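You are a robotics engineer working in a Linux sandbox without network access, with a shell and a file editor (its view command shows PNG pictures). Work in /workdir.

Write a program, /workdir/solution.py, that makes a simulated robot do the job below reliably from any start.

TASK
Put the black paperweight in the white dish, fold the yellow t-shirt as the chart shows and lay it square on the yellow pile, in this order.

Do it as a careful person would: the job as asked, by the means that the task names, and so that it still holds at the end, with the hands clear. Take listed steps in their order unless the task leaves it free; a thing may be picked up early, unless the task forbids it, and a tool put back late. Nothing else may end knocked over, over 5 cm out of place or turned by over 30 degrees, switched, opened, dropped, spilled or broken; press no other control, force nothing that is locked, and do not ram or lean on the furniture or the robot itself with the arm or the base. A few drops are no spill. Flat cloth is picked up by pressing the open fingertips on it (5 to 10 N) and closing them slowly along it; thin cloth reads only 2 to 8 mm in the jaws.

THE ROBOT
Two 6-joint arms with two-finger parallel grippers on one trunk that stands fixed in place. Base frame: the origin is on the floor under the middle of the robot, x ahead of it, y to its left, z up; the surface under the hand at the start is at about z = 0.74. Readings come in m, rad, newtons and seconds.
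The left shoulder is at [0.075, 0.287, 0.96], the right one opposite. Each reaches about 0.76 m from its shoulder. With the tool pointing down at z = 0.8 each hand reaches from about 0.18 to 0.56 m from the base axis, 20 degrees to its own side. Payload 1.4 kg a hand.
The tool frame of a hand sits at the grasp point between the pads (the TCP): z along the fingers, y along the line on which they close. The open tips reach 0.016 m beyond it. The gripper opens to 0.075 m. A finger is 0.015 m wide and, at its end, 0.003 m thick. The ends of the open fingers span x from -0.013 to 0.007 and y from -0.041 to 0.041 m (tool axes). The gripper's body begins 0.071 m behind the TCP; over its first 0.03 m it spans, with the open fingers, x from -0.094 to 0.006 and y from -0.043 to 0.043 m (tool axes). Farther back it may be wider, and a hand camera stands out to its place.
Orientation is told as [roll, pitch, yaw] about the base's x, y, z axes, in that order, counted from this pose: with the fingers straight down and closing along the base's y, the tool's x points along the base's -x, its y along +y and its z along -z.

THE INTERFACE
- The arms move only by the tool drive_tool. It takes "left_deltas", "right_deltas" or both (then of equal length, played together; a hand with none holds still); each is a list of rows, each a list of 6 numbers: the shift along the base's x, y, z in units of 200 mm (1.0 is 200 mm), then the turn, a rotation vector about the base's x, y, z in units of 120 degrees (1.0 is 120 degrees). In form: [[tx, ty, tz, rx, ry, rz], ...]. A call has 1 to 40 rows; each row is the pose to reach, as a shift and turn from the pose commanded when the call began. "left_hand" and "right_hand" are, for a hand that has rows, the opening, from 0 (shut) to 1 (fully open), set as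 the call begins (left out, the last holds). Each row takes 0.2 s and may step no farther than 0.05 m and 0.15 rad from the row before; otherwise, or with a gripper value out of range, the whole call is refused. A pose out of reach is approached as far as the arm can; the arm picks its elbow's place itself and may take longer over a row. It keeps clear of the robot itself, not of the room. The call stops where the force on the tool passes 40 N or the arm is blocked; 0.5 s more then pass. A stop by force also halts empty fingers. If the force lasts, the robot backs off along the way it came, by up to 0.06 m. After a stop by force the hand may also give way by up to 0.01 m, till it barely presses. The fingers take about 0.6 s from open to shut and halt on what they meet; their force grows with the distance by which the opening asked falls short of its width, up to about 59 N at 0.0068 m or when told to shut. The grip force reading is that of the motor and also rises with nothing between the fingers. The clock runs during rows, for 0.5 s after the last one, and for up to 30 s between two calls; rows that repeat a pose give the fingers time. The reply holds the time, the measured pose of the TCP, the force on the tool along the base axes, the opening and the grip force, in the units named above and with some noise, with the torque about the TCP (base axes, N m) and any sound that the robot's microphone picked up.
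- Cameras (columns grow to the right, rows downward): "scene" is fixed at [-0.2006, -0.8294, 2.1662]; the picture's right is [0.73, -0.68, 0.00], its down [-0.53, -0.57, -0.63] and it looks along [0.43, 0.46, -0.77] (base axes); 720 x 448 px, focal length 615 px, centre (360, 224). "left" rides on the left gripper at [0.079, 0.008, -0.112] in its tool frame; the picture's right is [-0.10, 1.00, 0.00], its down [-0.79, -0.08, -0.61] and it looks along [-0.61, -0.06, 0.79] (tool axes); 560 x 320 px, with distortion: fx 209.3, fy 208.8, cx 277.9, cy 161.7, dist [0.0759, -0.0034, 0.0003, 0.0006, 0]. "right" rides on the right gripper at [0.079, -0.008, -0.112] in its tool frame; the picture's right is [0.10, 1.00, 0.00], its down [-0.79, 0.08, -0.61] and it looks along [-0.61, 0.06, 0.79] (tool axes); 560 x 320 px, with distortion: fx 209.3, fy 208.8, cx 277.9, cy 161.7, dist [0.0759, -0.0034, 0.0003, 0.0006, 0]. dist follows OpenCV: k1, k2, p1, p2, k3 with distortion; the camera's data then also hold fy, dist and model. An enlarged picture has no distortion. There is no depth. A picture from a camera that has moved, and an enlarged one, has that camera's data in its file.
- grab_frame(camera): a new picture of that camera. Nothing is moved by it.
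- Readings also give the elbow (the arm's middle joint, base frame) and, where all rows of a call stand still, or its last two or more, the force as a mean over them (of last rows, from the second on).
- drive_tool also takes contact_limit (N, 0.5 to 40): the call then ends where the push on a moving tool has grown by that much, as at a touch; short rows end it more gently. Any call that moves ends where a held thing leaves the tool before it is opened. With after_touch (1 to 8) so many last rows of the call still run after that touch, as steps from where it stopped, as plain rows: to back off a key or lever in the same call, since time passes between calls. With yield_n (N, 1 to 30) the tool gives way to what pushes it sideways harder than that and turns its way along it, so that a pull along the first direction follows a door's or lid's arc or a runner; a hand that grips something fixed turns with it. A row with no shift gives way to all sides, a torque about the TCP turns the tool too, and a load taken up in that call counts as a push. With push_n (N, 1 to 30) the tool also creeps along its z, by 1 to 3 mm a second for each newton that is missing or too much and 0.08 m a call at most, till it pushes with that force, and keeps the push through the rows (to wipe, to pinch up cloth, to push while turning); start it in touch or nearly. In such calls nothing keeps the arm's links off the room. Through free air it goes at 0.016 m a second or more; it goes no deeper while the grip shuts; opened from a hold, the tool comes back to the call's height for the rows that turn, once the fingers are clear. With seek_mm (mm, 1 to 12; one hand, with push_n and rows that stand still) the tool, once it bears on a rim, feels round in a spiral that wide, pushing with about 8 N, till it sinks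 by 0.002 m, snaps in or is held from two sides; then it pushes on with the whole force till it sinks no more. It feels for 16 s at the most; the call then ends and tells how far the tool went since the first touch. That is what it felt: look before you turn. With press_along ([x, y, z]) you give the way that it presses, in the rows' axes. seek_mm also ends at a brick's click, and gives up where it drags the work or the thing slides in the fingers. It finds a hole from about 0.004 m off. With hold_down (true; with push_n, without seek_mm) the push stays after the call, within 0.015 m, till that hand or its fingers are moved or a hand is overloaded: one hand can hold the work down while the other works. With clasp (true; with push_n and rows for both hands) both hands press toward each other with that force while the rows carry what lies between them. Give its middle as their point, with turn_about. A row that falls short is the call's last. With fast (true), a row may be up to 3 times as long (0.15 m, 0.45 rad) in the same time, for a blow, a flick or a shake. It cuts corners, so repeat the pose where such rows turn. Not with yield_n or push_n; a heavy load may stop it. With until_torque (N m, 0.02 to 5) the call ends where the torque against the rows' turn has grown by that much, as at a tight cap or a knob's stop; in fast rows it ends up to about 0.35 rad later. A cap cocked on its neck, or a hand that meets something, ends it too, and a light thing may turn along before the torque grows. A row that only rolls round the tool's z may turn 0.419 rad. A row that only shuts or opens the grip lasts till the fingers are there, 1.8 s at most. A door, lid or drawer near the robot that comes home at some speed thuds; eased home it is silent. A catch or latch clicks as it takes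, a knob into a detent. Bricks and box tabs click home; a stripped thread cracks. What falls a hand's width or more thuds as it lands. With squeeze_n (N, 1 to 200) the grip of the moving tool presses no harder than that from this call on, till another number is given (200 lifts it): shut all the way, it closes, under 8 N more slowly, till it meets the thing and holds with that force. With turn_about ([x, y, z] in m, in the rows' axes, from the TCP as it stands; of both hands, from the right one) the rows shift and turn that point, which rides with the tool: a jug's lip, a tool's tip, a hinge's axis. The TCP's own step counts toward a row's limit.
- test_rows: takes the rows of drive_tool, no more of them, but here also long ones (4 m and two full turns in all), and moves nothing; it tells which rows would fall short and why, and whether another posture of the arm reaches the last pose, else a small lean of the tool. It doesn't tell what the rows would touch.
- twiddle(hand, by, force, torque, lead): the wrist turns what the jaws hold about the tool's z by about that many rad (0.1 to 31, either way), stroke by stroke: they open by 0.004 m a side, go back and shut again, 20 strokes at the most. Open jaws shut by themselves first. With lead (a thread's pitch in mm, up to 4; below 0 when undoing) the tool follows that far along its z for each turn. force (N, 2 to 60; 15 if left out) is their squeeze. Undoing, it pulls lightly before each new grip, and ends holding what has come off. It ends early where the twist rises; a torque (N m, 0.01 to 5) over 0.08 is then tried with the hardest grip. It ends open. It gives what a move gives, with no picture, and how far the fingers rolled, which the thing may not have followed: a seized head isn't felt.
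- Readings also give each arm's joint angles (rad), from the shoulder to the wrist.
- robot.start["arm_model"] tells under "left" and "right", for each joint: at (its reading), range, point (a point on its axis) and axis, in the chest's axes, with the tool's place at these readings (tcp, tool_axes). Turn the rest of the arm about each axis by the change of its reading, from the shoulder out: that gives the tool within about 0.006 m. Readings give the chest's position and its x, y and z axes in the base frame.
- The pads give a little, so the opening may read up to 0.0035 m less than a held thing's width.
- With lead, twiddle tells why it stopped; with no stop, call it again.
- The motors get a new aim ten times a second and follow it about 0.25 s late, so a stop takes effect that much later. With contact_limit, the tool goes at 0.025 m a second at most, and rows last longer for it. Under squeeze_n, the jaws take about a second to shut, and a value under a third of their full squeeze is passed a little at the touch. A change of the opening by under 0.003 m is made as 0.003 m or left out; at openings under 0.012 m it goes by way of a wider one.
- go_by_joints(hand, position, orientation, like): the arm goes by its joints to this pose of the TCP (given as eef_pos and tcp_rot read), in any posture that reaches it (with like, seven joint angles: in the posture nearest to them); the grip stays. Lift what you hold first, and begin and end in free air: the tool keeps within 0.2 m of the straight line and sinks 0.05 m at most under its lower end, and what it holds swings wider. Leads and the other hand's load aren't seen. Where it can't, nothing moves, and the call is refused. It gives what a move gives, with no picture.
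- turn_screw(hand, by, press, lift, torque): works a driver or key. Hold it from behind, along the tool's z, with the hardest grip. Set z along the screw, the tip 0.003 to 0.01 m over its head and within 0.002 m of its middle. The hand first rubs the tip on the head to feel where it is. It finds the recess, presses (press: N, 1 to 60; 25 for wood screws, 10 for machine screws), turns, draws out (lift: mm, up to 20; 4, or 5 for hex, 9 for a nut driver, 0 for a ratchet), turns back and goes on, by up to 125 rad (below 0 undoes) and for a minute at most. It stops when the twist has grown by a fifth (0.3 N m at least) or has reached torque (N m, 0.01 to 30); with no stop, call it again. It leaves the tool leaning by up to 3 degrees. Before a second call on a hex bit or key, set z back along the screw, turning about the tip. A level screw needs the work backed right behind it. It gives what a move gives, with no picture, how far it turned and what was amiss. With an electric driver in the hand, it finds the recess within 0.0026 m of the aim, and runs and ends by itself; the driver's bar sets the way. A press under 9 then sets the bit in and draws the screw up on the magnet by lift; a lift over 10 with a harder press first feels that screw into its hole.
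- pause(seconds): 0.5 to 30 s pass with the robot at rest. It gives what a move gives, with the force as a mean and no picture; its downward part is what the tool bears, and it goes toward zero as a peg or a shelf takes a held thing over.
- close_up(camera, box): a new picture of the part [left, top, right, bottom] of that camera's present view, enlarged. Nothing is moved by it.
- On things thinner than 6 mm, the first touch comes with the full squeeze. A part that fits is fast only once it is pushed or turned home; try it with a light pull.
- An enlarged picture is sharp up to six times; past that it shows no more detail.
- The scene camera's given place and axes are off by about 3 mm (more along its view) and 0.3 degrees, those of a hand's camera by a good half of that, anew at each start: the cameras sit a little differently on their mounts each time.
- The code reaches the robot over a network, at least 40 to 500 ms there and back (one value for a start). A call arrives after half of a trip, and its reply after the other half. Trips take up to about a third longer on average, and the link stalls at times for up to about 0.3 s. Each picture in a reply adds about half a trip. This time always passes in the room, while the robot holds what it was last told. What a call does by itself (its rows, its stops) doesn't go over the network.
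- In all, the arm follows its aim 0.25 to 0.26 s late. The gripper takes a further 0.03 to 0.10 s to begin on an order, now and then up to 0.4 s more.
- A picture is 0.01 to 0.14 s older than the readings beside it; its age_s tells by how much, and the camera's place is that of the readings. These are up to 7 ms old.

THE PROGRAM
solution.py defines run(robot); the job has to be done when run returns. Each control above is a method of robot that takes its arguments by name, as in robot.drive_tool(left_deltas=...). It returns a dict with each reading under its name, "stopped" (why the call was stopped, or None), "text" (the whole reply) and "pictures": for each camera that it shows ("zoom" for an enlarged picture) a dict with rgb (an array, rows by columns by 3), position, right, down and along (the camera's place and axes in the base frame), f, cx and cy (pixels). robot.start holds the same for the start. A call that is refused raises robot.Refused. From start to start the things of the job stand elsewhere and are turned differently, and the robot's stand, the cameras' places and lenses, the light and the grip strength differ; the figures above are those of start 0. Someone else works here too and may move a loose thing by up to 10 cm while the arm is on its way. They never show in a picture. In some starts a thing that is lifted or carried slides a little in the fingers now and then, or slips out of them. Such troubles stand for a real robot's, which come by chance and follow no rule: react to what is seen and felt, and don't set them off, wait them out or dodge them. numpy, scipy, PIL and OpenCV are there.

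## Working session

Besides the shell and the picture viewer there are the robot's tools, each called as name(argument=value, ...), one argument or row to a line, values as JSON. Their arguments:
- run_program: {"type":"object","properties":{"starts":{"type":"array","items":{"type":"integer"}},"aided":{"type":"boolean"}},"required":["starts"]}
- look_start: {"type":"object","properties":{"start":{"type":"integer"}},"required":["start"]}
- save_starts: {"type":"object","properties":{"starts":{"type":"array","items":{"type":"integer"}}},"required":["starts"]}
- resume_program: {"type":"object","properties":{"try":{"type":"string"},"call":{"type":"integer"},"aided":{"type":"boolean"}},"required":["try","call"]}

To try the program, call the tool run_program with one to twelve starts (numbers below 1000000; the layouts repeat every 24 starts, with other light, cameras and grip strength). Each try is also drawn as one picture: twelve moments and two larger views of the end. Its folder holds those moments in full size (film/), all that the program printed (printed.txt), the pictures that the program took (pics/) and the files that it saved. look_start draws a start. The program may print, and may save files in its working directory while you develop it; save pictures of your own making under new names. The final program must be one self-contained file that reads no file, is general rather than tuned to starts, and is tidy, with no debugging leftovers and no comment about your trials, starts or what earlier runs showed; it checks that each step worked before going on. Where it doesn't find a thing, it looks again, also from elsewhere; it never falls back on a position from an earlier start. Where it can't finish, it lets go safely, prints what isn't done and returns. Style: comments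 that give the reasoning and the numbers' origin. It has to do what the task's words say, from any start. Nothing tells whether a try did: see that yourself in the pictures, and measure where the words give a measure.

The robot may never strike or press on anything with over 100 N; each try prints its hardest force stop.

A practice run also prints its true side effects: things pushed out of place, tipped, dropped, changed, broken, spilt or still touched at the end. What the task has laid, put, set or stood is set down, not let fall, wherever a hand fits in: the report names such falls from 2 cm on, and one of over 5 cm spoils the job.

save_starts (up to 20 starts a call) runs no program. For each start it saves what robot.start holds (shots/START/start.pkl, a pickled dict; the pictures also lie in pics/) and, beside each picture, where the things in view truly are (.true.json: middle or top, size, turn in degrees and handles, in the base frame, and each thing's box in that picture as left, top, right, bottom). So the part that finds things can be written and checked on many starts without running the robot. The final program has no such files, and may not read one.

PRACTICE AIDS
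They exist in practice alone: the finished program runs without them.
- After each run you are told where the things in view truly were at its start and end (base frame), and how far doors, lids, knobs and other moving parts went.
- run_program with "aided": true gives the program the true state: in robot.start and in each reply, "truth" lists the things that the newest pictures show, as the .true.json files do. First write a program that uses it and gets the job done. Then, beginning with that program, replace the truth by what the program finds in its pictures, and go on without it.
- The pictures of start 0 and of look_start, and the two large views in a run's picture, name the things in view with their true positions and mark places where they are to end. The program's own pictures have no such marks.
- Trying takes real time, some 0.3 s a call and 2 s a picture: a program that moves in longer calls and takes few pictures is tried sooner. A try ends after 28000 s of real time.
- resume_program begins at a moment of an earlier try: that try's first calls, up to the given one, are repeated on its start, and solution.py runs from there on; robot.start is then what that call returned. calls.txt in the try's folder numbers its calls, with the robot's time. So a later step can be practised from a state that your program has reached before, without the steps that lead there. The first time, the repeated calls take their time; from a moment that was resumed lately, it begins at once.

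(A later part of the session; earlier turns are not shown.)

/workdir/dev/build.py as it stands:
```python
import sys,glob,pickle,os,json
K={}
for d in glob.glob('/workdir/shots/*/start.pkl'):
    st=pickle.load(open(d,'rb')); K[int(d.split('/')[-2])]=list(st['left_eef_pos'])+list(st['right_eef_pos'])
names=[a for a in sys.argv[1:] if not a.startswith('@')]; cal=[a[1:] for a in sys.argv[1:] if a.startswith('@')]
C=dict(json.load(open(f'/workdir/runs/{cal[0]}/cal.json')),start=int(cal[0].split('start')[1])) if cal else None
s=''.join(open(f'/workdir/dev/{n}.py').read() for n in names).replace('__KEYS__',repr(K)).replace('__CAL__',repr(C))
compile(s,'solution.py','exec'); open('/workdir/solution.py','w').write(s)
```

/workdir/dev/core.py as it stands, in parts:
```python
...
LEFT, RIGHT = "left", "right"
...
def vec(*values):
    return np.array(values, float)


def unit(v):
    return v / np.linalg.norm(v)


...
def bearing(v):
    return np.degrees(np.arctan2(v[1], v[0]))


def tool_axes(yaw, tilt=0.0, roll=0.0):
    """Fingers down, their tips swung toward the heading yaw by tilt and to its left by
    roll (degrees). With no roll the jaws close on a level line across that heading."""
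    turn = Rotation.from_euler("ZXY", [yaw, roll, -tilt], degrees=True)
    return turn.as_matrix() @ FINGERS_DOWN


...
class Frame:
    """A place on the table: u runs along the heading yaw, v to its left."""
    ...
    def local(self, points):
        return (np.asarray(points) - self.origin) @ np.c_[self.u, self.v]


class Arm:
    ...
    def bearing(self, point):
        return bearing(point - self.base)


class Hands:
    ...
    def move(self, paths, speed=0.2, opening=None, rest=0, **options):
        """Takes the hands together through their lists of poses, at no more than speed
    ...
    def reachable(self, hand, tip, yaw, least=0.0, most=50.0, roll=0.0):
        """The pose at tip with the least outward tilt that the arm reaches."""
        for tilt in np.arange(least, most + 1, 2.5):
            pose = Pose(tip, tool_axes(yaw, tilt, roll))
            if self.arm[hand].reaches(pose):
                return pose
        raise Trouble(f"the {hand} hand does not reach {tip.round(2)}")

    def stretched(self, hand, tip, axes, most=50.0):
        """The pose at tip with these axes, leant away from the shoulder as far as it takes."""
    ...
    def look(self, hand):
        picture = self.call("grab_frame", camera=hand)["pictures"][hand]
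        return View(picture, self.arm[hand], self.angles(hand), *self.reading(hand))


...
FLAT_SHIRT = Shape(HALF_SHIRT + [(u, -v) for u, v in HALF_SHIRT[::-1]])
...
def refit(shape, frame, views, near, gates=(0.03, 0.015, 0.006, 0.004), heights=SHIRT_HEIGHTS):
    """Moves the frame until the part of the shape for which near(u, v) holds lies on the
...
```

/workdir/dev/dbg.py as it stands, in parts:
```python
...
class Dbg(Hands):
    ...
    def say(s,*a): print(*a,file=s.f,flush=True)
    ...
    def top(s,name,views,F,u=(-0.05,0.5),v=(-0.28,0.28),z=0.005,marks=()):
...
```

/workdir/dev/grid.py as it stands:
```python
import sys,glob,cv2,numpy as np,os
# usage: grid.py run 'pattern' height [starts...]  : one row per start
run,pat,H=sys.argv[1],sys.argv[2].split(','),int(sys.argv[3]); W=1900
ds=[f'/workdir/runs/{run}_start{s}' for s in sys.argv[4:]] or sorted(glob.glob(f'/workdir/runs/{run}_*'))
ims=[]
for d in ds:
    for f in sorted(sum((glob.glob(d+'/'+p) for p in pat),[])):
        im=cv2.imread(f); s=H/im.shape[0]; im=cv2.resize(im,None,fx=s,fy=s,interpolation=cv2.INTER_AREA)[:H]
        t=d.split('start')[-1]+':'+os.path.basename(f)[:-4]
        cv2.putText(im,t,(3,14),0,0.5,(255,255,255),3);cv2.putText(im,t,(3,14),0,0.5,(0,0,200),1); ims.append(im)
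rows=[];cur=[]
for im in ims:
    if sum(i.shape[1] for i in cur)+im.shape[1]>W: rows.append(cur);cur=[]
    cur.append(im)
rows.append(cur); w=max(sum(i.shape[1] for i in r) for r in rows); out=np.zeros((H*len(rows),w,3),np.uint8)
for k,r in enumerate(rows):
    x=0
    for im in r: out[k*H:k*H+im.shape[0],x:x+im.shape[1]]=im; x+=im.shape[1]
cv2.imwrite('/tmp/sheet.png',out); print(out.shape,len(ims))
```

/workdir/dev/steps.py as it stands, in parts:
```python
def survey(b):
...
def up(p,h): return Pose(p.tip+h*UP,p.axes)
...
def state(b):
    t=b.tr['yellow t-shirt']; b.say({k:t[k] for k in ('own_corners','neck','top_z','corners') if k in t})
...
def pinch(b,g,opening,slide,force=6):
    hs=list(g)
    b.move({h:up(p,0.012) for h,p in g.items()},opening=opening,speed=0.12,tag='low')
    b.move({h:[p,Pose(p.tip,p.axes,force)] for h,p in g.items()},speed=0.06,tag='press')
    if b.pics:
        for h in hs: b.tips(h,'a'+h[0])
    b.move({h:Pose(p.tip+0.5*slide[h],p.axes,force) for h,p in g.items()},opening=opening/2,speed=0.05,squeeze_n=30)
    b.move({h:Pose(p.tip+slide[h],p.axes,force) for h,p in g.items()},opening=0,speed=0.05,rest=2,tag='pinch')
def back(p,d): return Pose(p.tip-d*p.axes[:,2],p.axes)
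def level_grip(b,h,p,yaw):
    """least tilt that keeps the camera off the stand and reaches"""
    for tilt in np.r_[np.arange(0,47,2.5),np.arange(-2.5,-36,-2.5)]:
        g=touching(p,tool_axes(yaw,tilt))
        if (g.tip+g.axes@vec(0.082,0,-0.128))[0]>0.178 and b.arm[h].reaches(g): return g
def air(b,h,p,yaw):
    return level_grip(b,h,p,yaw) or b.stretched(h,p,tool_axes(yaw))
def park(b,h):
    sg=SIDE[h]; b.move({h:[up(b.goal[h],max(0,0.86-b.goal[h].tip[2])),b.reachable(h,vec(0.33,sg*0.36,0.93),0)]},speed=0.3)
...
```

run_program(
  starts=[1,2,3,11,6,25,26,27,30,35],
  aided=true,
)

```text
start 1: the program ran to its end; ended at 64 s after 37 calls; force stops 0; side effects: none; picture: runs/023_start1/film.png
truly, at the start (base frame, m): black paperweight middle [0.3, -0.251, 0.794], turned -91.0 degrees; tee dish top [0.535, -0.192, 0.744], turned -72.0 degrees; yellow t-shirt middle [0.426, 0.14, 0.742], its own corners (two of the hem, then the upper outer ends) [[0.195, -0.027, 0.742], [0.195, 0.306, 0.742], [0.541, 0.392, 0.743], [0.541, -0.113, 0.743]], the middle of its top edge [0.629, 0.14, 0.742], 100% lying open; folded yellow t-shirt middle [0.318, -0.255, 0.771], turned -90.0 degrees; folded yellow t-shirt middle [0.316, -0.252, 0.75], turned -92.0 degrees; white dish middle [0.535, -0.192, 0.748], turned -72.0 degrees
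truly, at the end (base frame, m): black paperweight middle [0.3, -0.251, 0.794], turned -91.0 degrees; yellow t-shirt middle [0.44, 0.128, 0.749], its own corners (two of the hem, then the upper outer ends) [[0.256, -0.027, 0.742], [0.233, 0.237, 0.75], [0.541, 0.057, 0.759], [0.545, 0.178, 0.755]], the middle of its top edge [0.622, 0.118, 0.742], 55% lying open; folded yellow t-shirt middle [0.318, -0.255, 0.771], turned -90.0 degrees; folded yellow t-shirt middle [0.316, -0.252, 0.75], turned -92.0 degrees; white dish middle [0.535, -0.192, 0.748], turned -72.0 degrees; tote lid middle [0.445, -0.725, 0.886], turned 180.0 degrees; folding chart middle [0.723, -0.218, 0.873], turned -89.0 degrees

start 2: the program ran to its end; ended at 63 s after 37 calls; force stops 0; side effects: none; picture: runs/023_start2/film.png
truly, at the start (base frame, m): black paperweight middle [0.296, -0.272, 0.794], turned -87.0 degrees; tee dish top [0.536, -0.19, 0.744], turned -103.0 degrees; yellow t-shirt middle [0.41, 0.156, 0.742], its own corners (two of the hem, then the upper outer ends) [[0.175, -0.005, 0.742], [0.183, 0.328, 0.742], [0.531, 0.405, 0.743], [0.519, -0.099, 0.743]], the middle of its top edge [0.613, 0.151, 0.742], 100% lying open; folded yellow t-shirt middle [0.314, -0.274, 0.771], turned -86.0 degrees; tote lid middle [0.445, -0.725, 0.886], turned 180.0 degrees; folded yellow t-shirt middle [0.315, -0.269, 0.75], turned -89.0 degrees; storage tote middle [0.445, -0.725, 0.737], turned 180.0 degrees; white dish middle [0.536, -0.19, 0.748], turned -103.0 degrees
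truly, at the end (base frame, m): black paperweight middle [0.296, -0.272, 0.794], turned -87.0 degrees; tee dish top [0.536, -0.19, 0.744], turned -103.0 degrees; yellow t-shirt middle [0.437, 0.157, 0.749], its own corners (two of the hem, then the upper outer ends) [[0.246, 0.021, 0.743], [0.253, 0.285, 0.756], [0.565, 0.103, 0.767], [0.563, 0.209, 0.752]], the middle of its top edge [0.613, 0.149, 0.742], 52% lying open; folded yellow t-shirt middle [0.314, -0.274, 0.771], turned -86.0 degrees; folded yellow t-shirt middle [0.315, -0.269, 0.75], turned -89.0 degrees; white dish middle [0.536, -0.19, 0.748], turned -103.0 degrees; tote lid middle [0.445, -0.725, 0.886], turned 180.0 degrees; folding chart middle [0.718, -0.233, 0.873], turned -87.0 degrees

start 3: the program ran to its end; ended at 70 s after 37 calls; force stops 0; side effects: none; picture: runs/023_start3/film.png
truly, at the start (base frame, m): black paperweight middle [0.343, -0.277, 0.794], turned -95.0 degrees; tee dish top [0.623, -0.18, 0.744], turned -86.0 degrees; yellow t-shirt middle [0.441, 0.171, 0.742], its own corners (two of the hem, then the upper outer ends) [[0.206, 0.01, 0.742], [0.214, 0.342, 0.742], [0.562, 0.42, 0.743], [0.55, -0.084, 0.743]], the middle of its top edge [0.644, 0.166, 0.742], 100% lying open; folded yellow t-shirt middle [0.36, -0.282, 0.771], turned -94.0 degrees; folded yellow t-shirt middle [0.359, -0.282, 0.75], turned -96.0 degrees; white dish middle [0.623, -0.18, 0.748], turned -86.0 degrees; folding chart middle [0.8, -0.22, 0.873], turned -90.0 degrees
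truly, at the end (base frame, m): black paperweight middle [0.343, -0.277, 0.794], turned -95.0 degrees; yellow t-shirt middle [0.481, 0.172, 0.75], its own corners (two of the hem, then the upper outer ends) [[0.288, 0.043, 0.743], [0.344, 0.352, 0.742], [0.621, 0.101, 0.762], [0.611, 0.226, 0.751]], the middle of its top edge [0.647, 0.166, 0.742], 52% lying open; folded yellow t-shirt middle [0.36, -0.282, 0.771], turned -94.0 degrees; folded yellow t-shirt middle [0.359, -0.282, 0.75], turned -96.0 degrees; white dish middle [0.623, -0.18, 0.748], turned -86.0 degrees; tote lid middle [0.495, -0.725, 0.886], turned 180.0 degrees; cup divider middle [0.309, 0.58, 0.778], turned -90.0 degrees; divider block middle [0.35, 0.58, 0.75], turned -90.0 degrees

start 11: the program ran to its end; ended at 82 s after 39 calls; force stops 0; side effects: none; picture: runs/023_start11/film.png
truly, at the start (base frame, m): black paperweight middle [0.298, -0.295, 0.794], turned -91.0 degrees; tee dish top [0.537, -0.248, 0.744], turned -86.0 degrees; yellow t-shirt middle [0.426, 0.14, 0.742], its own corners (two of the hem, then the upper outer ends) [[0.195, -0.027, 0.742], [0.195, 0.306, 0.742], [0.541, 0.392, 0.743], [0.541, -0.113, 0.743]], the middle of its top edge [0.629, 0.14, 0.742], 100% lying open; folded yellow t-shirt middle [0.316, -0.298, 0.771], turned -90.0 degrees; folded yellow t-shirt middle [0.314, -0.296, 0.75], turned -92.0 degrees; white dish middle [0.537, -0.248, 0.748], turned -86.0 degrees; folding chart middle [0.744, -0.171, 0.873], turned -90.0 degrees
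truly, at the end (base frame, m): black paperweight middle [0.298, -0.295, 0.794], turned -91.0 degrees; tee dish top [0.537, -0.248, 0.744], turned -86.0 degrees; yellow t-shirt middle [0.453, 0.137, 0.752], its own corners (two of the hem, then the upper outer ends) [[0.279, 0.002, 0.742], [0.319, 0.295, 0.742], [0.563, 0.058, 0.753], [0.549, 0.171, 0.766]], the middle of its top edge [0.628, 0.135, 0.742], 47% lying open; folded yellow t-shirt middle [0.316, -0.298, 0.771], turned -90.0 degrees; folded yellow t-shirt middle [0.314, -0.296, 0.75], turned -92.0 degrees; white dish middle [0.537, -0.248, 0.748], turned -86.0 degrees; tote lid middle [0.445, -0.725, 0.886], turned 180.0 degrees

start 6: the program ran to its end; ended at 77 s after 39 calls; force stops 0; side effects: none; picture: runs/023_start6/film.png
truly, at the start (base frame, m): black paperweight middle [0.339, -0.265, 0.794], turned -93.0 degrees; tee dish top [0.595, -0.228, 0.744], turned -75.0 degrees; yellow t-shirt middle [0.451, 0.155, 0.742], its own corners (two of the hem, then the upper outer ends) [[0.226, -0.019, 0.742], [0.214, 0.313, 0.742], [0.557, 0.411, 0.743], [0.575, -0.093, 0.743]], the middle of its top edge [0.654, 0.162, 0.742], 100% lying open; folded yellow t-shirt middle [0.357, -0.269, 0.771], turned -92.0 degrees; folded yellow t-shirt middle [0.355, -0.268, 0.75], turned -94.0 degrees; white dish middle [0.595, -0.228, 0.748], turned -75.0 degrees
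truly, at the end (base frame, m): black paperweight middle [0.339, -0.265, 0.794], turned -93.0 degrees; tee dish top [0.595, -0.228, 0.744], turned -75.0 degrees; yellow t-shirt middle [0.486, 0.148, 0.751], its own corners (two of the hem, then the upper outer ends) [[0.319, 0.014, 0.742], [0.352, 0.321, 0.742], [0.562, 0.072, 0.755], [0.574, 0.191, 0.759]], the middle of its top edge [0.654, 0.125, 0.742], 50% lying open; folded yellow t-shirt middle [0.357, -0.269, 0.771], turned -92.0 degrees; folded yellow t-shirt middle [0.355, -0.268, 0.75], turned -94.0 degrees; white dish middle [0.595, -0.228, 0.748], turned -75.0 degrees; tote lid middle [0.495, -0.725, 0.886], turned 180.0 degrees

start 25: the program ran to its end; ended at 67 s after 39 calls; force stops 0; side effects: none; picture: runs/023_start25/film.png
truly, at the start (base frame, m): black paperweight middle [0.3, -0.251, 0.794], turned -91.0 degrees; tee dish top [0.535, -0.192, 0.744], turned -72.0 degrees; yellow t-shirt middle [0.426, 0.14, 0.742], its own corners (two of the hem, then the upper outer ends) [[0.195, -0.027, 0.742], [0.195, 0.306, 0.742], [0.541, 0.392, 0.743], [0.541, -0.113, 0.743]], the middle of its top edge [0.629, 0.14, 0.742], 100% lying open; folded yellow t-shirt middle [0.318, -0.255, 0.771], turned -90.0 degrees; folded yellow t-shirt middle [0.316, -0.252, 0.75], turned -92.0 degrees; white dish middle [0.535, -0.192, 0.748], turned -72.0 degrees
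truly, at the end (base frame, m): black paperweight middle [0.3, -0.251, 0.794], turned -91.0 degrees; tee dish top [0.535, -0.192, 0.744], turned -72.0 degrees; yellow t-shirt middle [0.439, 0.14, 0.749], its own corners (two of the hem, then the upper outer ends) [[0.214, 0.1, 0.746], [0.292, 0.301, 0.751], [0.54, 0.062, 0.759], [0.529, 0.19, 0.761]], the middle of its top edge [0.627, 0.143, 0.742], 47% lying open; folded yellow t-shirt middle [0.318, -0.255, 0.771], turned -90.0 degrees; folded yellow t-shirt middle [0.316, -0.252, 0.75], turned -92.0 degrees; white dish middle [0.535, -0.192, 0.748], turned -72.0 degrees; tote lid middle [0.445, -0.725, 0.886], turned 180.0 degrees; folding chart middle [0.723, -0.218, 0.873], turned -89.0 degrees

start 26: the program ran to its end; ended at 66 s after 37 calls; force stops 0; side effects: none; picture: runs/023_start26/film.png
truly, at the start (base frame, m): black paperweight middle [0.296, -0.272, 0.794], turned -87.0 degrees; tee dish top [0.536, -0.19, 0.744], turned -103.0 degrees; yellow t-shirt middle [0.41, 0.156, 0.742], its own corners (two of the hem, then the upper outer ends) [[0.175, -0.005, 0.742], [0.183, 0.328, 0.742], [0.531, 0.405, 0.743], [0.519, -0.099, 0.743]], the middle of its top edge [0.613, 0.151, 0.742], 100% lying open; folded yellow t-shirt middle [0.314, -0.274, 0.771], turned -86.0 degrees; folded yellow t-shirt middle [0.315, -0.269, 0.75], turned -89.0 degrees; white dish middle [0.536, -0.19, 0.748], turned -103.0 degrees; folding chart middle [0.718, -0.233, 0.873], turned -87.0 degrees
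truly, at the end (base frame, m): black paperweight middle [0.296, -0.272, 0.794], turned -87.0 degrees; tee dish top [0.536, -0.19, 0.744], turned -103.0 degrees; yellow t-shirt middle [0.435, 0.152, 0.75], its own corners (two of the hem, then the upper outer ends) [[0.251, 0.006, 0.742], [0.25, 0.283, 0.755], [0.556, 0.09, 0.761], [0.56, 0.203, 0.751]], the middle of its top edge [0.606, 0.134, 0.742], 54% lying open; folded yellow t-shirt middle [0.314, -0.274, 0.771], turned -86.0 degrees; folded yellow t-shirt middle [0.315, -0.269, 0.75], turned -89.0 degrees; white dish middle [0.536, -0.19, 0.748], turned -103.0 degrees; tote lid middle [0.445, -0.725, 0.886], turned 180.0 degrees; folding chart middle [0.718, -0.233, 0.873], turned -87.0 degrees; cup divider middle [0.339, 0.58, 0.778], turned -90.0 degrees

start 27: the program ran to its end; ended at 67 s after 37 calls; force stops 0; side effects: none; picture: runs/023_start27/film.png
truly, at the start (base frame, m): black paperweight middle [0.343, -0.277, 0.794], turned -95.0 degrees; tee dish top [0.623, -0.18, 0.744], turned -86.0 degrees; yellow t-shirt middle [0.441, 0.171, 0.742], its own corners (two of the hem, then the upper outer ends) [[0.206, 0.01, 0.742], [0.214, 0.342, 0.742], [0.562, 0.42, 0.743], [0.55, -0.084, 0.743]], the middle of its top edge [0.644, 0.166, 0.742], 100% lying open; folded yellow t-shirt middle [0.36, -0.282, 0.771], turned -94.0 degrees; folded yellow t-shirt middle [0.359, -0.282, 0.75], turned -96.0 degrees; tote lid middle [0.495, -0.725, 0.886], turned 180.0 degrees; storage tote middle [0.495, -0.725, 0.737], turned 180.0 degrees
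truly, at the end (base frame, m): black paperweight middle [0.343, -0.277, 0.794], turned -95.0 degrees; yellow t-shirt middle [0.473, 0.158, 0.75], its own corners (two of the hem, then the upper outer ends) [[0.284, 0.016, 0.742], [0.327, 0.334, 0.742], [0.594, 0.084, 0.758], [0.59, 0.183, 0.755]], the middle of its top edge [0.638, 0.145, 0.742], 54% lying open; folded yellow t-shirt middle [0.36, -0.282, 0.771], turned -94.0 degrees; folded yellow t-shirt middle [0.359, -0.282, 0.75], turned -96.0 degrees; white dish middle [0.623, -0.18, 0.748], turned -86.0 degrees; tote lid middle [0.495, -0.725, 0.886], turned 180.0 degrees; cup divider middle [0.389, 0.58, 0.778], turned -90.0 degrees; cup divider middle [0.349, 0.58, 0.778], turned -90.0 degrees

start 30: the program ran to its end; ended at 66 s after 37 calls; force stops 0; side effects: none; picture: runs/023_start30/film.png
truly, at the start (base frame, m): black paperweight middle [0.339, -0.265, 0.794], turned -93.0 degrees; tee dish top [0.595, -0.228, 0.744], turned -75.0 degrees; yellow t-shirt middle [0.451, 0.155, 0.742], its own corners (two of the hem, then the upper outer ends) [[0.226, -0.019, 0.742], [0.214, 0.313, 0.742], [0.557, 0.411, 0.743], [0.575, -0.093, 0.743]], the middle of its top edge [0.654, 0.162, 0.742], 100% lying open; folded yellow t-shirt middle [0.357, -0.269, 0.771], turned -92.0 degrees; folded yellow t-shirt middle [0.355, -0.268, 0.75], turned -94.0 degrees; tote lid middle [0.495, -0.725, 0.886], turned 180.0 degrees; red paint tube middle [0.01, -0.823, 0.83], turned 83.0 degrees; storage tote middle [0.495, -0.725, 0.737], turned 180.0 degrees
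truly, at the end (base frame, m): black paperweight middle [0.339, -0.265, 0.794], turned -93.0 degrees; tee dish top [0.595, -0.228, 0.744], turned -75.0 degrees; yellow t-shirt middle [0.47, 0.147, 0.749], its own corners (two of the hem, then the upper outer ends) [[0.294, 0.005, 0.742], [0.317, 0.31, 0.744], [0.604, 0.083, 0.765], [0.591, 0.205, 0.753]], the middle of its top edge [0.646, 0.15, 0.742], 52% lying open; folded yellow t-shirt middle [0.357, -0.269, 0.771], turned -92.0 degrees; folded yellow t-shirt middle [0.355, -0.268, 0.75], turned -94.0 degrees; white dish middle [0.595, -0.228, 0.748], turned -75.0 degrees; tote lid middle [0.495, -0.725, 0.886], turned 180.0 degrees

start 35: the program ran to its end; ended at 61 s after 37 calls; force stops 0; side effects: none; picture: runs/023_start35/film.png
truly, at the start (base frame, m): black paperweight middle [0.298, -0.295, 0.794], turned -91.0 degrees; tee dish top [0.537, -0.248, 0.744], turned -86.0 degrees; yellow t-shirt middle [0.426, 0.14, 0.742], its own corners (two of the hem, then the upper outer ends) [[0.195, -0.027, 0.742], [0.195, 0.306, 0.742], [0.541, 0.392, 0.743], [0.541, -0.113, 0.743]], the middle of its top edge [0.629, 0.14, 0.742], 100% lying open; folded yellow t-shirt middle [0.316, -0.298, 0.771], turned -90.0 degrees; folded yellow t-shirt middle [0.314, -0.296, 0.75], turned -92.0 degrees; white dish middle [0.537, -0.248, 0.748], turned -86.0 degrees
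truly, at the end (base frame, m): black paperweight middle [0.298, -0.295, 0.794], turned -91.0 degrees; tee dish top [0.537, -0.248, 0.744], turned -86.0 degrees; yellow t-shirt middle [0.445, 0.125, 0.749], its own corners (two of the hem, then the upper outer ends) [[0.261, -0.018, 0.742], [0.281, 0.291, 0.744], [0.565, 0.063, 0.759], [0.564, 0.169, 0.753]], the middle of its top edge [0.626, 0.102, 0.742], 55% lying open; folded yellow t-shirt middle [0.316, -0.298, 0.771], turned -90.0 degrees; folded yellow t-shirt middle [0.314, -0.296, 0.75], turned -92.0 degrees; white dish middle [0.537, -0.248, 0.748], turned -86.0 degrees; tote lid middle [0.445, -0.725, 0.886], turned 180.0 degrees
```

```bash
cd /workdir; python3 dev/grid.py 023 '*half.png,*top.png' 330 1 2 3 11 6 25 26 27 30 35; grep -hE "refit|pinch|!!" runs/023_start{1,2,3,11,6,25,26,27,30,35}/log.txt | cut -c1-110 | paste - - | cut -c1-170
```

```text
(660, 1850, 3) 20
sleeve -1 0.02 refit 1.0 [-0.0003 -0.0051] 0.6	[20] pinch    t=31 w=115 l [ 0.534 -0.098  0.746] e=[-7 -4  1] 1d F=[ 1 -2  6] o=2.6
sleeve 1 0.02 refit 0.89 [0.0015 0.0005] 1.2	[32] pinch    t=54 w=330 l [0.532 0.363 0.739] e=[-8  8 -2] 2d F=[-4  1  7] o=2.6
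sleeve -1 0.02 refit 0.98 [-0.0012 -0.0041] -0.5	[20] pinch    t=30 w=90 l [ 0.515 -0.085  0.749] e=[-4 -5  5] 1d F=[ 2 -4  7] o=3.2
sleeve 1 0.02 refit 0.94 [-0.0013 -0.0001] 1.4	[32] pinch    t=53 w=282 l [0.521 0.381 0.742] e=[-7  8  1] 2d F=[0 2 8] o=2.9
sleeve -1 0.02 refit 1.0 [-0.0007 -0.0018] 1.3	[20] pinch    t=34 w=107 l [ 0.548 -0.07   0.749] e=[-3 -8  4] 1d F=[-2  0  6] o=3.3
sleeve 1 0.02 refit 0.93 [0.0017 0.0035] 1.0	[32] pinch    t=59 w=338 l [0.556 0.395 0.742] e=[-6  6  1] 1d F=[ 4  2 10] o=3.5
sleeve -1 0.02 refit 0.99 [-0.0003 -0.0004] 0.1	[20] pinch    t=37 w=108 l [ 0.536 -0.1    0.749] e=[ -4 -10   4] 2d F=[ 2 -5  7] o=2.9
sleeve 1 0.02 refit 0.81 [-0.0055  0.0282] -2.1	[33] pinch    t=67 w=390 l [0.519 0.376 0.742] e=[-7  9  1] 2d F=[-6  1  8] o=1.9
sleeve -1 0.02 refit 1.0 [ 0.0006 -0.0029] 0.5	[20] pinch    t=35 w=101 l [ 0.571 -0.083  0.749] e=[ -3 -10   3] 2d F=[ 3 -3  6] o=3.1
sleeve 1 0.02 refit 0.92 [-0.0085  0.012 ] 0.6	[33] pinch    t=63 w=375 l [0.54  0.389 0.741] e=[-6  6  0] 1d F=[-4  0  8] o=3.6
sleeve -1 0.02 refit 0.84 [ 0.0194 -0.0213] -0.8	[20] pinch    t=30 w=166 l [ 0.555 -0.118  0.746] e=[-5 -7  1] 1d F=[ 2 -4  6] o=2.2
sleeve 1 0.02 refit 0.9 [0.0047 0.0013] 0.1	[33] pinch    t=55 w=395 l [0.531 0.371 0.739] e=[-7  8 -2] 2d F=[1 2 8] o=2.6
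sleeve -1 0.02 refit 0.97 [-0.0039 -0.0049] -0.6	[20] pinch    t=32 w=97 l [ 0.513 -0.086  0.748] e=[-3 -6  3] 1d F=[-1 -2  8] o=3.4
sleeve 1 0.02 refit 0.94 [ 0.0061 -0.0017] 0.2	[32] pinch    t=56 w=320 l [0.526 0.378 0.742] e=[-6  9  1] 2d F=[-2  0  8] o=2.3
sleeve -1 0.02 refit 1.0 [ 0.0009 -0.0036] 0.4	[20] pinch    t=32 w=109 l [ 0.546 -0.071  0.747] e=[-6 -7  2] 1d F=[-2 -1  6] o=3.1
sleeve 1 0.02 refit 0.92 [0.0045 0.0109] -0.6	[32] pinch    t=56 w=317 l [0.55  0.395 0.741] e=[-8  8  0] 2d F=[-2  1 12] o=2.7
sleeve -1 0.04 refit 0.98 [-0.0003 -0.0023] 1.0	[20] pinch    t=32 w=103 l [ 0.552 -0.07   0.749] e=[-4 -8  4] 1d F=[-1 -2  6] o=3.4
sleeve 1 0.04 refit 0.8 [-0.004   0.0235] -1.6	[32] pinch    t=56 w=298 l [0.522 0.379 0.741] e=[-7  6  0] 2d F=[0 2 7] o=3.6
sleeve -1 0.02 refit 0.99 [ 0.0001 -0.0039] 0.5	[20] pinch    t=31 w=95 l [ 0.537 -0.1    0.75 ] e=[-4 -8  5] 1d F=[ 0 -2  7] o=2.3
sleeve 1 0.02 refit 0.87 [ 0.003  -0.0013] 0.5	[32] pinch    t=52 w=291 l [0.536 0.365 0.742] e=[-2  6  1] 1d F=[ 4  1 10] o=3.1
```

View /tmp/sheet.png

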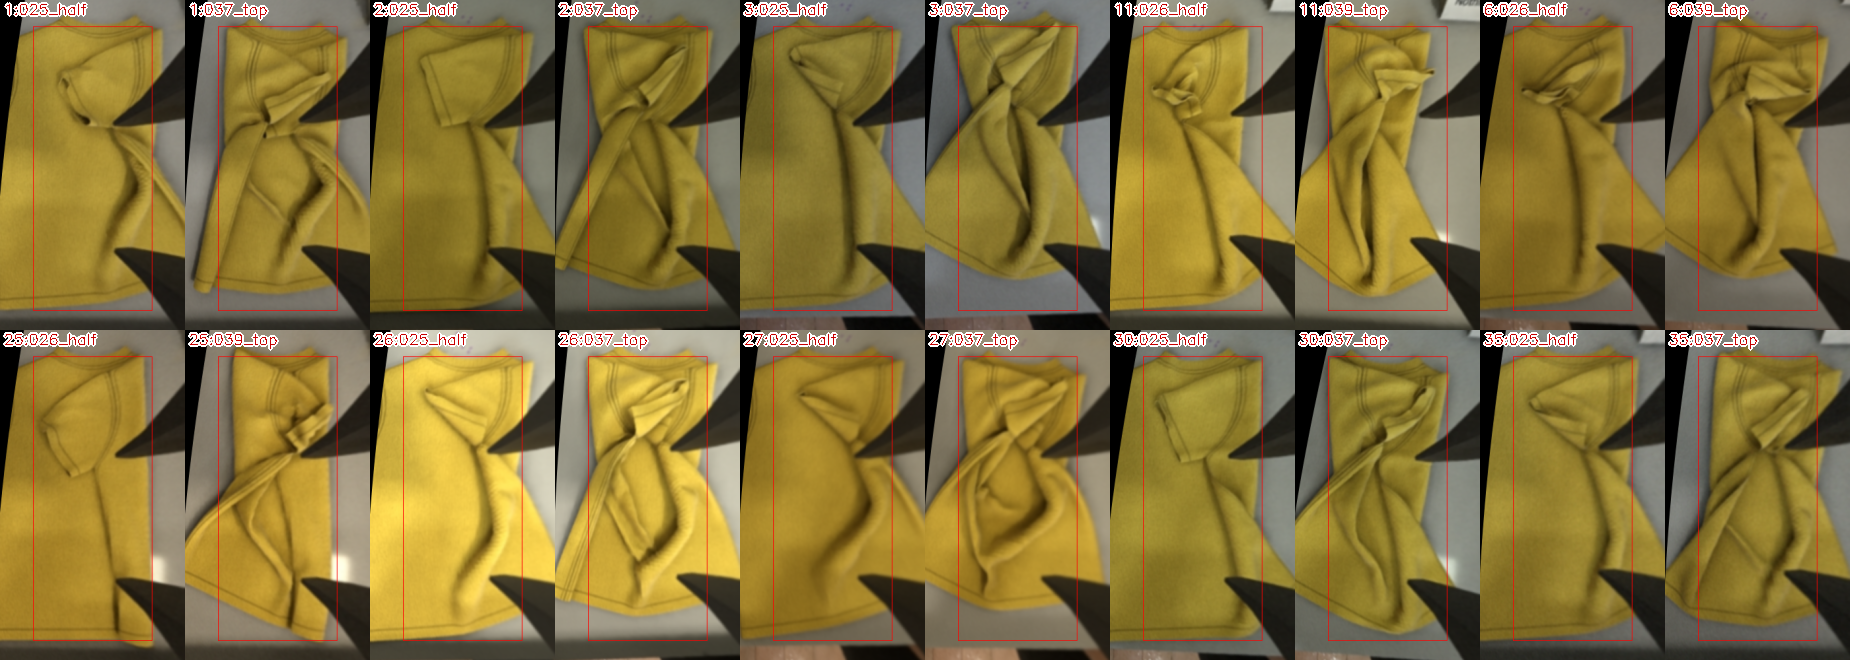

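```bash
cd /workdir && cat > dev/side3.py <<'E'
def strip_view(b,S,name,sg=0,u=0.2):
    p=S(u,0.03+0.1*(sg>0)-0.05*(sg<0),0.2); p[0]=min(p[0],0.46)
    b.move({LEFT:b.stretched(LEFT,p,tool_axes(-90,-12))},opening=0.075,rest=1,speed=0.3); w=b.look(LEFT)
    b.top(name,[w],S,marks=[[(0,0.09),(0.43,0.09),(0.43,-0.09),(0,-0.09)]],u=(-0.03,0.47),v=(-0.14+0.1*sg,0.14+0.1*sg)); return w
def corner(b,S,sg,P):
    h=LEFT; op=P['op']; m=vec(1,sg); a=P['diag']; n=vec(np.sin(np.radians(a)),-np.cos(np.radians(a))); turn=sg*a
    for u in np.arange(P['u'],0.08,0.005):
        grip=vec(u,0.167-P['inside']) if not a else vec(0,0.167)+n*(P['inside']+0.004)
        g=level_grip(b,h,S(*grip*m,0.001),S.yaw+turn)
        if g and g.tip[0]>0.19: break
    b.move({h:[up(b.goal[h],0.02),air(b,h,g.tip-0.09*g.axes[:,2]*[0.8 if g.axes[0,2]>0 else 0,0.8,1],S.yaw+turn)]},opening=0.075,rest=1,speed=0.25)
    A,n1=refit(FLAT_SHIRT,S,[b.look(h)],lambda u,v:(sg*v>0.03)&(u<0.2))
    b.say('corner',sg,grip,'refit',round(n1,2),(A(*grip*m)-S(*grip*m))[:2],round(A.yaw-S.yaw,1))
    g=air(b,h,A(*grip*m,0.001),A.yaw+turn)
    pinch(b,{h:g},op,{h:(A(*n*m)-A.origin)*op/2})
    G=grip+n*op/2; r=G[1]-P['hemfold']; R=0.262-G[0]; W=2*r-P['slack']; land=0.010
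    def pose(s,fwd=None,lift=0,on=0):
        f=R-np.sqrt(R*R-(s*W)**2)+P['bump']*np.sin(s*np.pi/2) if fwd is None else fwd
        z=0.001+lift+np.interp(s,[0,0.1,0.3,0.5,0.7,0.9,1],np.array([0,0.3,0.6,0.68,0.52,0.2,0])*r*P['arc']+np.array([0,0.4,0.8,1,1,1,1])*land)
        w=G+[f,-s*W]+on*n*[-1,1]
        return air(b,h,A(*w*m,z),A.yaw+turn*(1-2*s)-sg*(0 if a else P['twist']*s*(fwd is None)))
    F=P['F']
    b.move({h:[pose(s) for s in (0.1,0.3,0.5,0.7,0.9)]+[pose(1,F)]},speed=0.12,tag='over')
    b.move({h:pose(1,F,on=P['on'])},opening=0.025,speed=0.06)
    b.move({h:pose(1,F,0.05,on=P['on'])})
def sleeve(b,S,sg,P,view,fold=0.092):
    h=LEFT; op=P['op']; m=vec(1,sg)
    tip,low=vec(0.341,0.262),vec(0.249,0.205); t=unit(low-tip); n=vec(-t[1],t[0]); n*=-np.sign(n[1])
    turn=sg*np.degrees(np.arctan2(n[0],-n[1]))
    p=S(*vec(0.27,0.24)*m,0.13); d=p-b.arm[h].base; r=np.linalg.norm(d[:2]); p[:2]-=d[:2]/r*max(0,r-0.52)
    b.move({h:b.reachable(h,p,b.arm[h].bearing(p))},opening=0.075,rest=1,speed=0.3); w=b.look(h); near=lambda u,v:(sg*v>0.172)&(u>0.255)|((sg*v>0.1)&(u>0.35)); best=0,S
    for ang in (0,6,12,18):
        T=Frame(0,0,S.yaw+sg*ang); T=Frame(*(S(0.44,0)-T(0.44,0))[:2],T.yaw); A,n1=refit(FLAT_SHIRT,T,[w],near)
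        if n1>best[0]: best=n1,A
    n1,A=best
    for along in np.arange(P['along'],0.09,0.01):
        grip=tip+along*t+P['inside']*n; g=level_grip(b,h,A(*grip*m,0.001),A.yaw+turn)
        if g: break
    b.say('sleeve',sg,round(along,3),'refit',round(n1,2),(A(*grip*m)-S(*grip*m))[:2],round(A.yaw-S.yaw,1))
    b.move({h:back(g,0.05)},opening=op)
    pinch(b,{h:g},op,{h:(A(*n*m)-A.origin)*op/2})
    G=grip+n*op/2; first=S.local(A(*G*m))*m; r=G[1]-fold; last=vec(G[0]+P['end'],G[1]-2*r+P['slack']); land=0.012+0.004*(sg>0)
    def pose(s,lift=0,on=0):
        w=first+s*(last-first)+on*n*[-1,1]-[P['sbump']*np.sin(np.pi*s),0]
        z=0.001+lift+np.interp(s,[0,0.1,0.3,0.5,0.7,0.9,1],np.array([0,0.3,0.6,0.68,0.52,0.2,0])*r*P['sarc']+np.array([0,0.4,0.8,1,1,1,1])*land)
        return air(b,h,S(*w*m,z),(A.yaw+turn)*(1-s)+s*(S.yaw-turn))
    b.move({h:[pose(s) for s in (0.1,0.3,0.5,0.7,0.9,1)]},speed=0.12,tag='over')
    b.move({h:pose(1,on=P['on'])},opening=0.025,speed=0.06)
    b.move({h:pose(1,0.05,on=P['on'])})
E
cat > dev/e16.py <<'E'

def run(robot):
    b=Dbg(robot); b.pics=False
    P=dict(op=0.03,along=0.02,inside=0.016,slack=0.005,arc=0.8,sarc=0.8,on=0.04,end=0.0,sbump=0,u=0.02,diag=0,hemfold=0.09,bump=0.01,F=None,twist=0)
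    P.update({3:dict(twist=30),6:dict(F=0.02),27:dict(F=0.0),30:dict(diag=45),4:dict(diag=45,F=0.015),10:dict(u=0.05,F=0.02),9:dict(u=0.05,twist=30),24:dict(F=0.02,bump=0.03,sbump=0.02)}.get(b.start,{}))
    S=survey(b); park(b,RIGHT)
    for sg in (-1,1):
        corner(b,S,sg,P); w=strip_view(b,S,'a',sg); sleeve(b,S,sg,P,w); w=strip_view(b,S,'b'); state(b)
        if sg<0: S,n=refit(FLAT_SHIRT,S,[w],lambda u,v:v>-0.04); b.say('S',S.origin,S.yaw,n)
E
python3 dev/build.py core dbg steps side3 e16
```

```text
(no output)
```

run_program(
  starts=[3,6,27,30,4,10,9,24],
  aided=true,
)

```text
start 3: the program ran to its end; ended at 107 s after 59 calls; force stops 0; side effects: none; picture: runs/024_start3/film.png
truly, at the start (base frame, m): black paperweight middle [0.343, -0.277, 0.794], turned -95.0 degrees; tee dish top [0.623, -0.18, 0.744], turned -86.0 degrees; yellow t-shirt middle [0.441, 0.171, 0.742], its own corners (two of the hem, then the upper outer ends) [[0.206, 0.01, 0.742], [0.214, 0.342, 0.742], [0.562, 0.42, 0.743], [0.55, -0.084, 0.743]], the middle of its top edge [0.644, 0.166, 0.742], 100% lying open; folded yellow t-shirt middle [0.36, -0.282, 0.771], turned -94.0 degrees; folded yellow t-shirt middle [0.359, -0.282, 0.75], turned -96.0 degrees; white dish middle [0.623, -0.18, 0.748], turned -86.0 degrees; folding chart middle [0.8, -0.22, 0.873], turned -90.0 degrees
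truly, at the end (base frame, m): black paperweight middle [0.343, -0.277, 0.794], turned -95.0 degrees; yellow t-shirt middle [0.432, 0.166, 0.749], its own corners (two of the hem, then the upper outer ends) [[0.234, 0.138, 0.754], [0.263, 0.22, 0.756], [0.539, 0.084, 0.758], [0.524, 0.208, 0.76]], the middle of its top edge [0.628, 0.167, 0.742], 48% lying open; folded yellow t-shirt middle [0.36, -0.282, 0.771], turned -94.0 degrees; folded yellow t-shirt middle [0.359, -0.282, 0.75], turned -96.0 degrees; white dish middle [0.623, -0.18, 0.748], turned -86.0 degrees; tote lid middle [0.495, -0.725, 0.886], turned 180.0 degrees

start 6: the program ran to its end; ended at 108 s after 59 calls; force stops 0; side effects: none; picture: runs/024_start6/film.png
truly, at the start (base frame, m): black paperweight middle [0.339, -0.265, 0.794], turned -93.0 degrees; tee dish top [0.595, -0.228, 0.744], turned -75.0 degrees; yellow t-shirt middle [0.451, 0.155, 0.742], its own corners (two of the hem, then the upper outer ends) [[0.226, -0.019, 0.742], [0.214, 0.313, 0.742], [0.557, 0.411, 0.743], [0.575, -0.093, 0.743]], the middle of its top edge [0.654, 0.162, 0.742], 100% lying open; folded yellow t-shirt middle [0.357, -0.269, 0.771], turned -92.0 degrees; folded yellow t-shirt middle [0.355, -0.268, 0.75], turned -94.0 degrees; white dish middle [0.595, -0.228, 0.748], turned -75.0 degrees
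truly, at the end (base frame, m): black paperweight middle [0.339, -0.265, 0.794], turned -93.0 degrees; tee dish top [0.595, -0.228, 0.744], turned -75.0 degrees; yellow t-shirt middle [0.441, 0.149, 0.747], its own corners (two of the hem, then the upper outer ends) [[0.239, 0.112, 0.754], [0.26, 0.168, 0.756], [0.549, 0.079, 0.755], [0.538, 0.191, 0.757]], the middle of its top edge [0.637, 0.149, 0.742], 52% lying open; folded yellow t-shirt middle [0.357, -0.269, 0.771], turned -92.0 degrees; folded yellow t-shirt middle [0.355, -0.268, 0.75], turned -94.0 degrees; white dish middle [0.595, -0.228, 0.748], turned -75.0 degrees; tote lid middle [0.495, -0.725, 0.886], turned 180.0 degrees

start 27: the program ran to its end; ended at 100 s after 59 calls; force stops 0; side effects: none; picture: runs/024_start27/film.png
truly, at the start (base frame, m): black paperweight middle [0.343, -0.277, 0.794], turned -95.0 degrees; tee dish top [0.623, -0.18, 0.744], turned -86.0 degrees; yellow t-shirt middle [0.441, 0.171, 0.742], its own corners (two of the hem, then the upper outer ends) [[0.206, 0.01, 0.742], [0.214, 0.342, 0.742], [0.562, 0.42, 0.743], [0.55, -0.084, 0.743]], the middle of its top edge [0.644, 0.166, 0.742], 100% lying open; folded yellow t-shirt middle [0.36, -0.282, 0.771], turned -94.0 degrees; folded yellow t-shirt middle [0.359, -0.282, 0.75], turned -96.0 degrees; tote lid middle [0.495, -0.725, 0.886], turned 180.0 degrees; storage tote middle [0.495, -0.725, 0.737], turned 180.0 degrees
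truly, at the end (base frame, m): black paperweight middle [0.343, -0.277, 0.794], turned -95.0 degrees; yellow t-shirt middle [0.421, 0.162, 0.748], its own corners (two of the hem, then the upper outer ends) [[0.222, 0.154, 0.755], [0.217, 0.217, 0.749], [0.519, 0.083, 0.761], [0.519, 0.199, 0.758]], the middle of its top edge [0.62, 0.159, 0.742], 52% lying open; folded yellow t-shirt middle [0.36, -0.282, 0.771], turned -94.0 degrees; folded yellow t-shirt middle [0.359, -0.282, 0.75], turned -96.0 degrees; white dish middle [0.623, -0.18, 0.748], turned -86.0 degrees; tote lid middle [0.495, -0.725, 0.886], turned 180.0 degrees; cup divider middle [0.389, 0.58, 0.778], turned -90.0 degrees; cup divider middle [0.349, 0.58, 0.778], turned -90.0 degrees; cup divider middle [0.309, 0.58, 0.778], turned -90.0 degrees; divider block middle [0.35, 0.58, 0.75], turned -90.0 degrees

start 30: the program ran to its end; ended at 107 s after 59 calls; force stops 0; side effects: none; picture: runs/024_start30/film.png
truly, at the start (base frame, m): black paperweight middle [0.339, -0.265, 0.794], turned -93.0 degrees; tee dish top [0.595, -0.228, 0.744], turned -75.0 degrees; yellow t-shirt middle [0.451, 0.155, 0.742], its own corners (two of the hem, then the upper outer ends) [[0.226, -0.019, 0.742], [0.214, 0.313, 0.742], [0.557, 0.411, 0.743], [0.575, -0.093, 0.743]], the middle of its top edge [0.654, 0.162, 0.742], 100% lying open; folded yellow t-shirt middle [0.357, -0.269, 0.771], turned -92.0 degrees; folded yellow t-shirt middle [0.355, -0.268, 0.75], turned -94.0 degrees; tote lid middle [0.495, -0.725, 0.886], turned 180.0 degrees; red paint tube middle [0.01, -0.823, 0.83], turned 83.0 degrees; storage tote middle [0.495, -0.725, 0.737], turned 180.0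 degrees
truly, at the end (base frame, m): black paperweight middle [0.339, -0.265, 0.794], turned -93.0 degrees; tee dish top [0.595, -0.228, 0.744], turned -75.0 degrees; yellow t-shirt middle [0.444, 0.137, 0.748], its own corners (two of the hem, then the upper outer ends) [[0.254, 0.098, 0.753], [0.28, 0.161, 0.759], [0.561, 0.08, 0.762], [0.536, 0.172, 0.756]], the middle of its top edge [0.638, 0.137, 0.742], 50% lying open; folded yellow t-shirt middle [0.357, -0.269, 0.771], turned -92.0 degrees; folded yellow t-shirt middle [0.355, -0.268, 0.75], turned -94.0 degrees; white dish middle [0.595, -0.228, 0.748], turned -75.0 degrees; tote lid middle [0.495, -0.725, 0.886], turned 180.0 degrees; cup divider middle [0.389, 0.58, 0.778], turned -90.0 degrees

start 4: the program ran to its end; ended at 116 s after 59 calls; force stops 0; side effects: none; picture: runs/024_start4/film.png
truly, at the start (base frame, m): black paperweight middle [0.335, -0.295, 0.794], turned -90.0 degrees; tee dish top [0.564, -0.333, 0.744], turned -71.0 degrees; yellow t-shirt middle [0.447, 0.089, 0.742], its own corners (two of the hem, then the upper outer ends) [[0.217, -0.08, 0.742], [0.214, 0.253, 0.742], [0.56, 0.342, 0.743], [0.564, -0.163, 0.743]], the middle of its top edge [0.65, 0.091, 0.742], 100% lying open; folded yellow t-shirt middle [0.353, -0.298, 0.771], turned -89.0 degrees; folded yellow t-shirt middle [0.352, -0.295, 0.75], turned -91.0 degrees; white dish middle [0.564, -0.333, 0.748], turned -71.0 degrees; folding chart middle [0.762, -0.267, 0.873], turned -91.0 degrees
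truly, at the end (base frame, m): black paperweight middle [0.335, -0.295, 0.794], turned -90.0 degrees; tee dish top [0.564, -0.333, 0.744], turned -71.0 degrees; yellow t-shirt middle [0.436, 0.069, 0.749], its own corners (two of the hem, then the upper outer ends) [[0.237, 0.058, 0.755], [0.255, 0.095, 0.749], [0.547, 0.0, 0.764], [0.546, 0.114, 0.76]], the middle of its top edge [0.63, 0.054, 0.742], 49% lying open; folded yellow t-shirt middle [0.353, -0.298, 0.771], turned -89.0 degrees; folded yellow t-shirt middle [0.352, -0.295, 0.75], turned -91.0 degrees; white dish middle [0.564, -0.333, 0.748], turned -71.0 degrees

start 10: the program ran to its end; ended at 99 s after 59 calls; force stops 1, the hardest at 42 N; side effects: none; picture: runs/024_start10/film.png
truly, at the start (base frame, m): black paperweight middle [0.354, -0.293, 0.794], turned -90.0 degrees; tee dish top [0.611, -0.333, 0.744], turned -77.0 degrees; yellow t-shirt middle [0.445, 0.088, 0.742], its own corners (two of the hem, then the upper outer ends) [[0.221, -0.088, 0.742], [0.207, 0.245, 0.742], [0.549, 0.345, 0.743], [0.57, -0.159, 0.743]], the middle of its top edge [0.648, 0.097, 0.742], 100% lying open; folded yellow t-shirt middle [0.372, -0.295, 0.771], turned -88.0 degrees; folded yellow t-shirt middle [0.37, -0.292, 0.75], turned -91.0 degrees; white dish middle [0.611, -0.333, 0.748], turned -77.0 degrees; folding chart middle [0.782, -0.25, 0.873], turned -89.0 degrees
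truly, at the end (base frame, m): black paperweight middle [0.354, -0.293, 0.794], turned -90.0 degrees; tee dish top [0.611, -0.333, 0.744], turned -77.0 degrees; yellow t-shirt middle [0.437, 0.101, 0.747], its own corners (two of the hem, then the upper outer ends) [[0.239, 0.096, 0.754], [0.248, 0.161, 0.773], [0.543, 0.031, 0.761], [0.531, 0.156, 0.75]], the middle of its top edge [0.636, 0.096, 0.742], 52% lying open; folded yellow t-shirt middle [0.372, -0.295, 0.771], turned -88.0 degrees; folded yellow t-shirt middle [0.37, -0.292, 0.75], turned -91.0 degrees; white dish middle [0.611, -0.333, 0.748], turned -77.0 degrees; cup divider middle [0.389, 0.53, 0.778], turned -90.0 degrees; cup divider middle [0.349, 0.53, 0.778], turned -90.0 degrees

start 9: the program ran to its end; ended at 96 s after 59 calls; force stops 0; side effects: none; picture: runs/024_start9/film.png
truly, at the start (base frame, m): black paperweight middle [0.338, -0.316, 0.794], turned -94.0 degrees; tee dish top [0.555, -0.308, 0.744], turned -91.0 degrees; yellow t-shirt middle [0.476, 0.14, 0.742], its own corners (two of the hem, then the upper outer ends) [[0.245, -0.027, 0.742], [0.245, 0.306, 0.742], [0.591, 0.392, 0.743], [0.591, -0.113, 0.743]], the middle of its top edge [0.679, 0.14, 0.742], 100% lying open; folded yellow t-shirt middle [0.355, -0.321, 0.771], turned -93.0 degrees; folded yellow t-shirt middle [0.354, -0.32, 0.75], turned -95.0 degrees; white dish middle [0.555, -0.308, 0.748], turned -91.0 degrees
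truly, at the end (base frame, m): black paperweight middle [0.338, -0.316, 0.794], turned -94.0 degrees; tee dish top [0.555, -0.308, 0.744], turned -91.0 degrees; yellow t-shirt middle [0.467, 0.136, 0.748], its own corners (two of the hem, then the upper outer ends) [[0.271, 0.126, 0.748], [0.284, 0.147, 0.757], [0.575, 0.078, 0.756], [0.568, 0.2, 0.751]], the middle of its top edge [0.662, 0.121, 0.742], 49% lying open; folded yellow t-shirt middle [0.355, -0.321, 0.771], turned -93.0 degrees; folded yellow t-shirt middle [0.354, -0.32, 0.75], turned -95.0 degrees; white dish middle [0.555, -0.308, 0.748], turned -91.0 degrees; tote lid middle [0.495, -0.725, 0.886], turned 180.0 degrees

start 24: the program ran to its end; ended at 105 s after 59 calls; force stops 0; side effects: none; picture: runs/024_start24/film.png
truly, at the start (base frame, m): black paperweight middle [0.394, -0.251, 0.794], turned -94.0 degrees; tee dish top [0.63, -0.291, 0.744], turned -110.0 degrees; yellow t-shirt middle [0.498, 0.137, 0.742], its own corners (two of the hem, then the upper outer ends) [[0.277, -0.042, 0.742], [0.257, 0.29, 0.742], [0.598, 0.396, 0.743], [0.627, -0.108, 0.743]], the middle of its top edge [0.701, 0.149, 0.742], 100% lying open; folded yellow t-shirt middle [0.411, -0.255, 0.771], turned -92.0 degrees; folded yellow t-shirt middle [0.41, -0.254, 0.75], turned -95.0 degrees; white dish middle [0.63, -0.291, 0.748], turned -110.0 degrees
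truly, at the end (base frame, m): black paperweight middle [0.394, -0.251, 0.794], turned -94.0 degrees; tee dish top [0.63, -0.291, 0.744], turned -110.0 degrees; yellow t-shirt middle [0.483, 0.134, 0.748], its own corners (two of the hem, then the upper outer ends) [[0.298, 0.109, 0.758], [0.31, 0.146, 0.756], [0.583, 0.075, 0.757], [0.587, 0.175, 0.759]], the middle of its top edge [0.677, 0.123, 0.742], 51% lying open; folded yellow t-shirt middle [0.411, -0.255, 0.771], turned -92.0 degrees; folded yellow t-shirt middle [0.41, -0.254, 0.75], turned -95.0 degrees; white dish middle [0.63, -0.291, 0.748], turned -110.0 degrees; tote lid middle [0.545, -0.725, 0.886], turned 180.0 degrees
```

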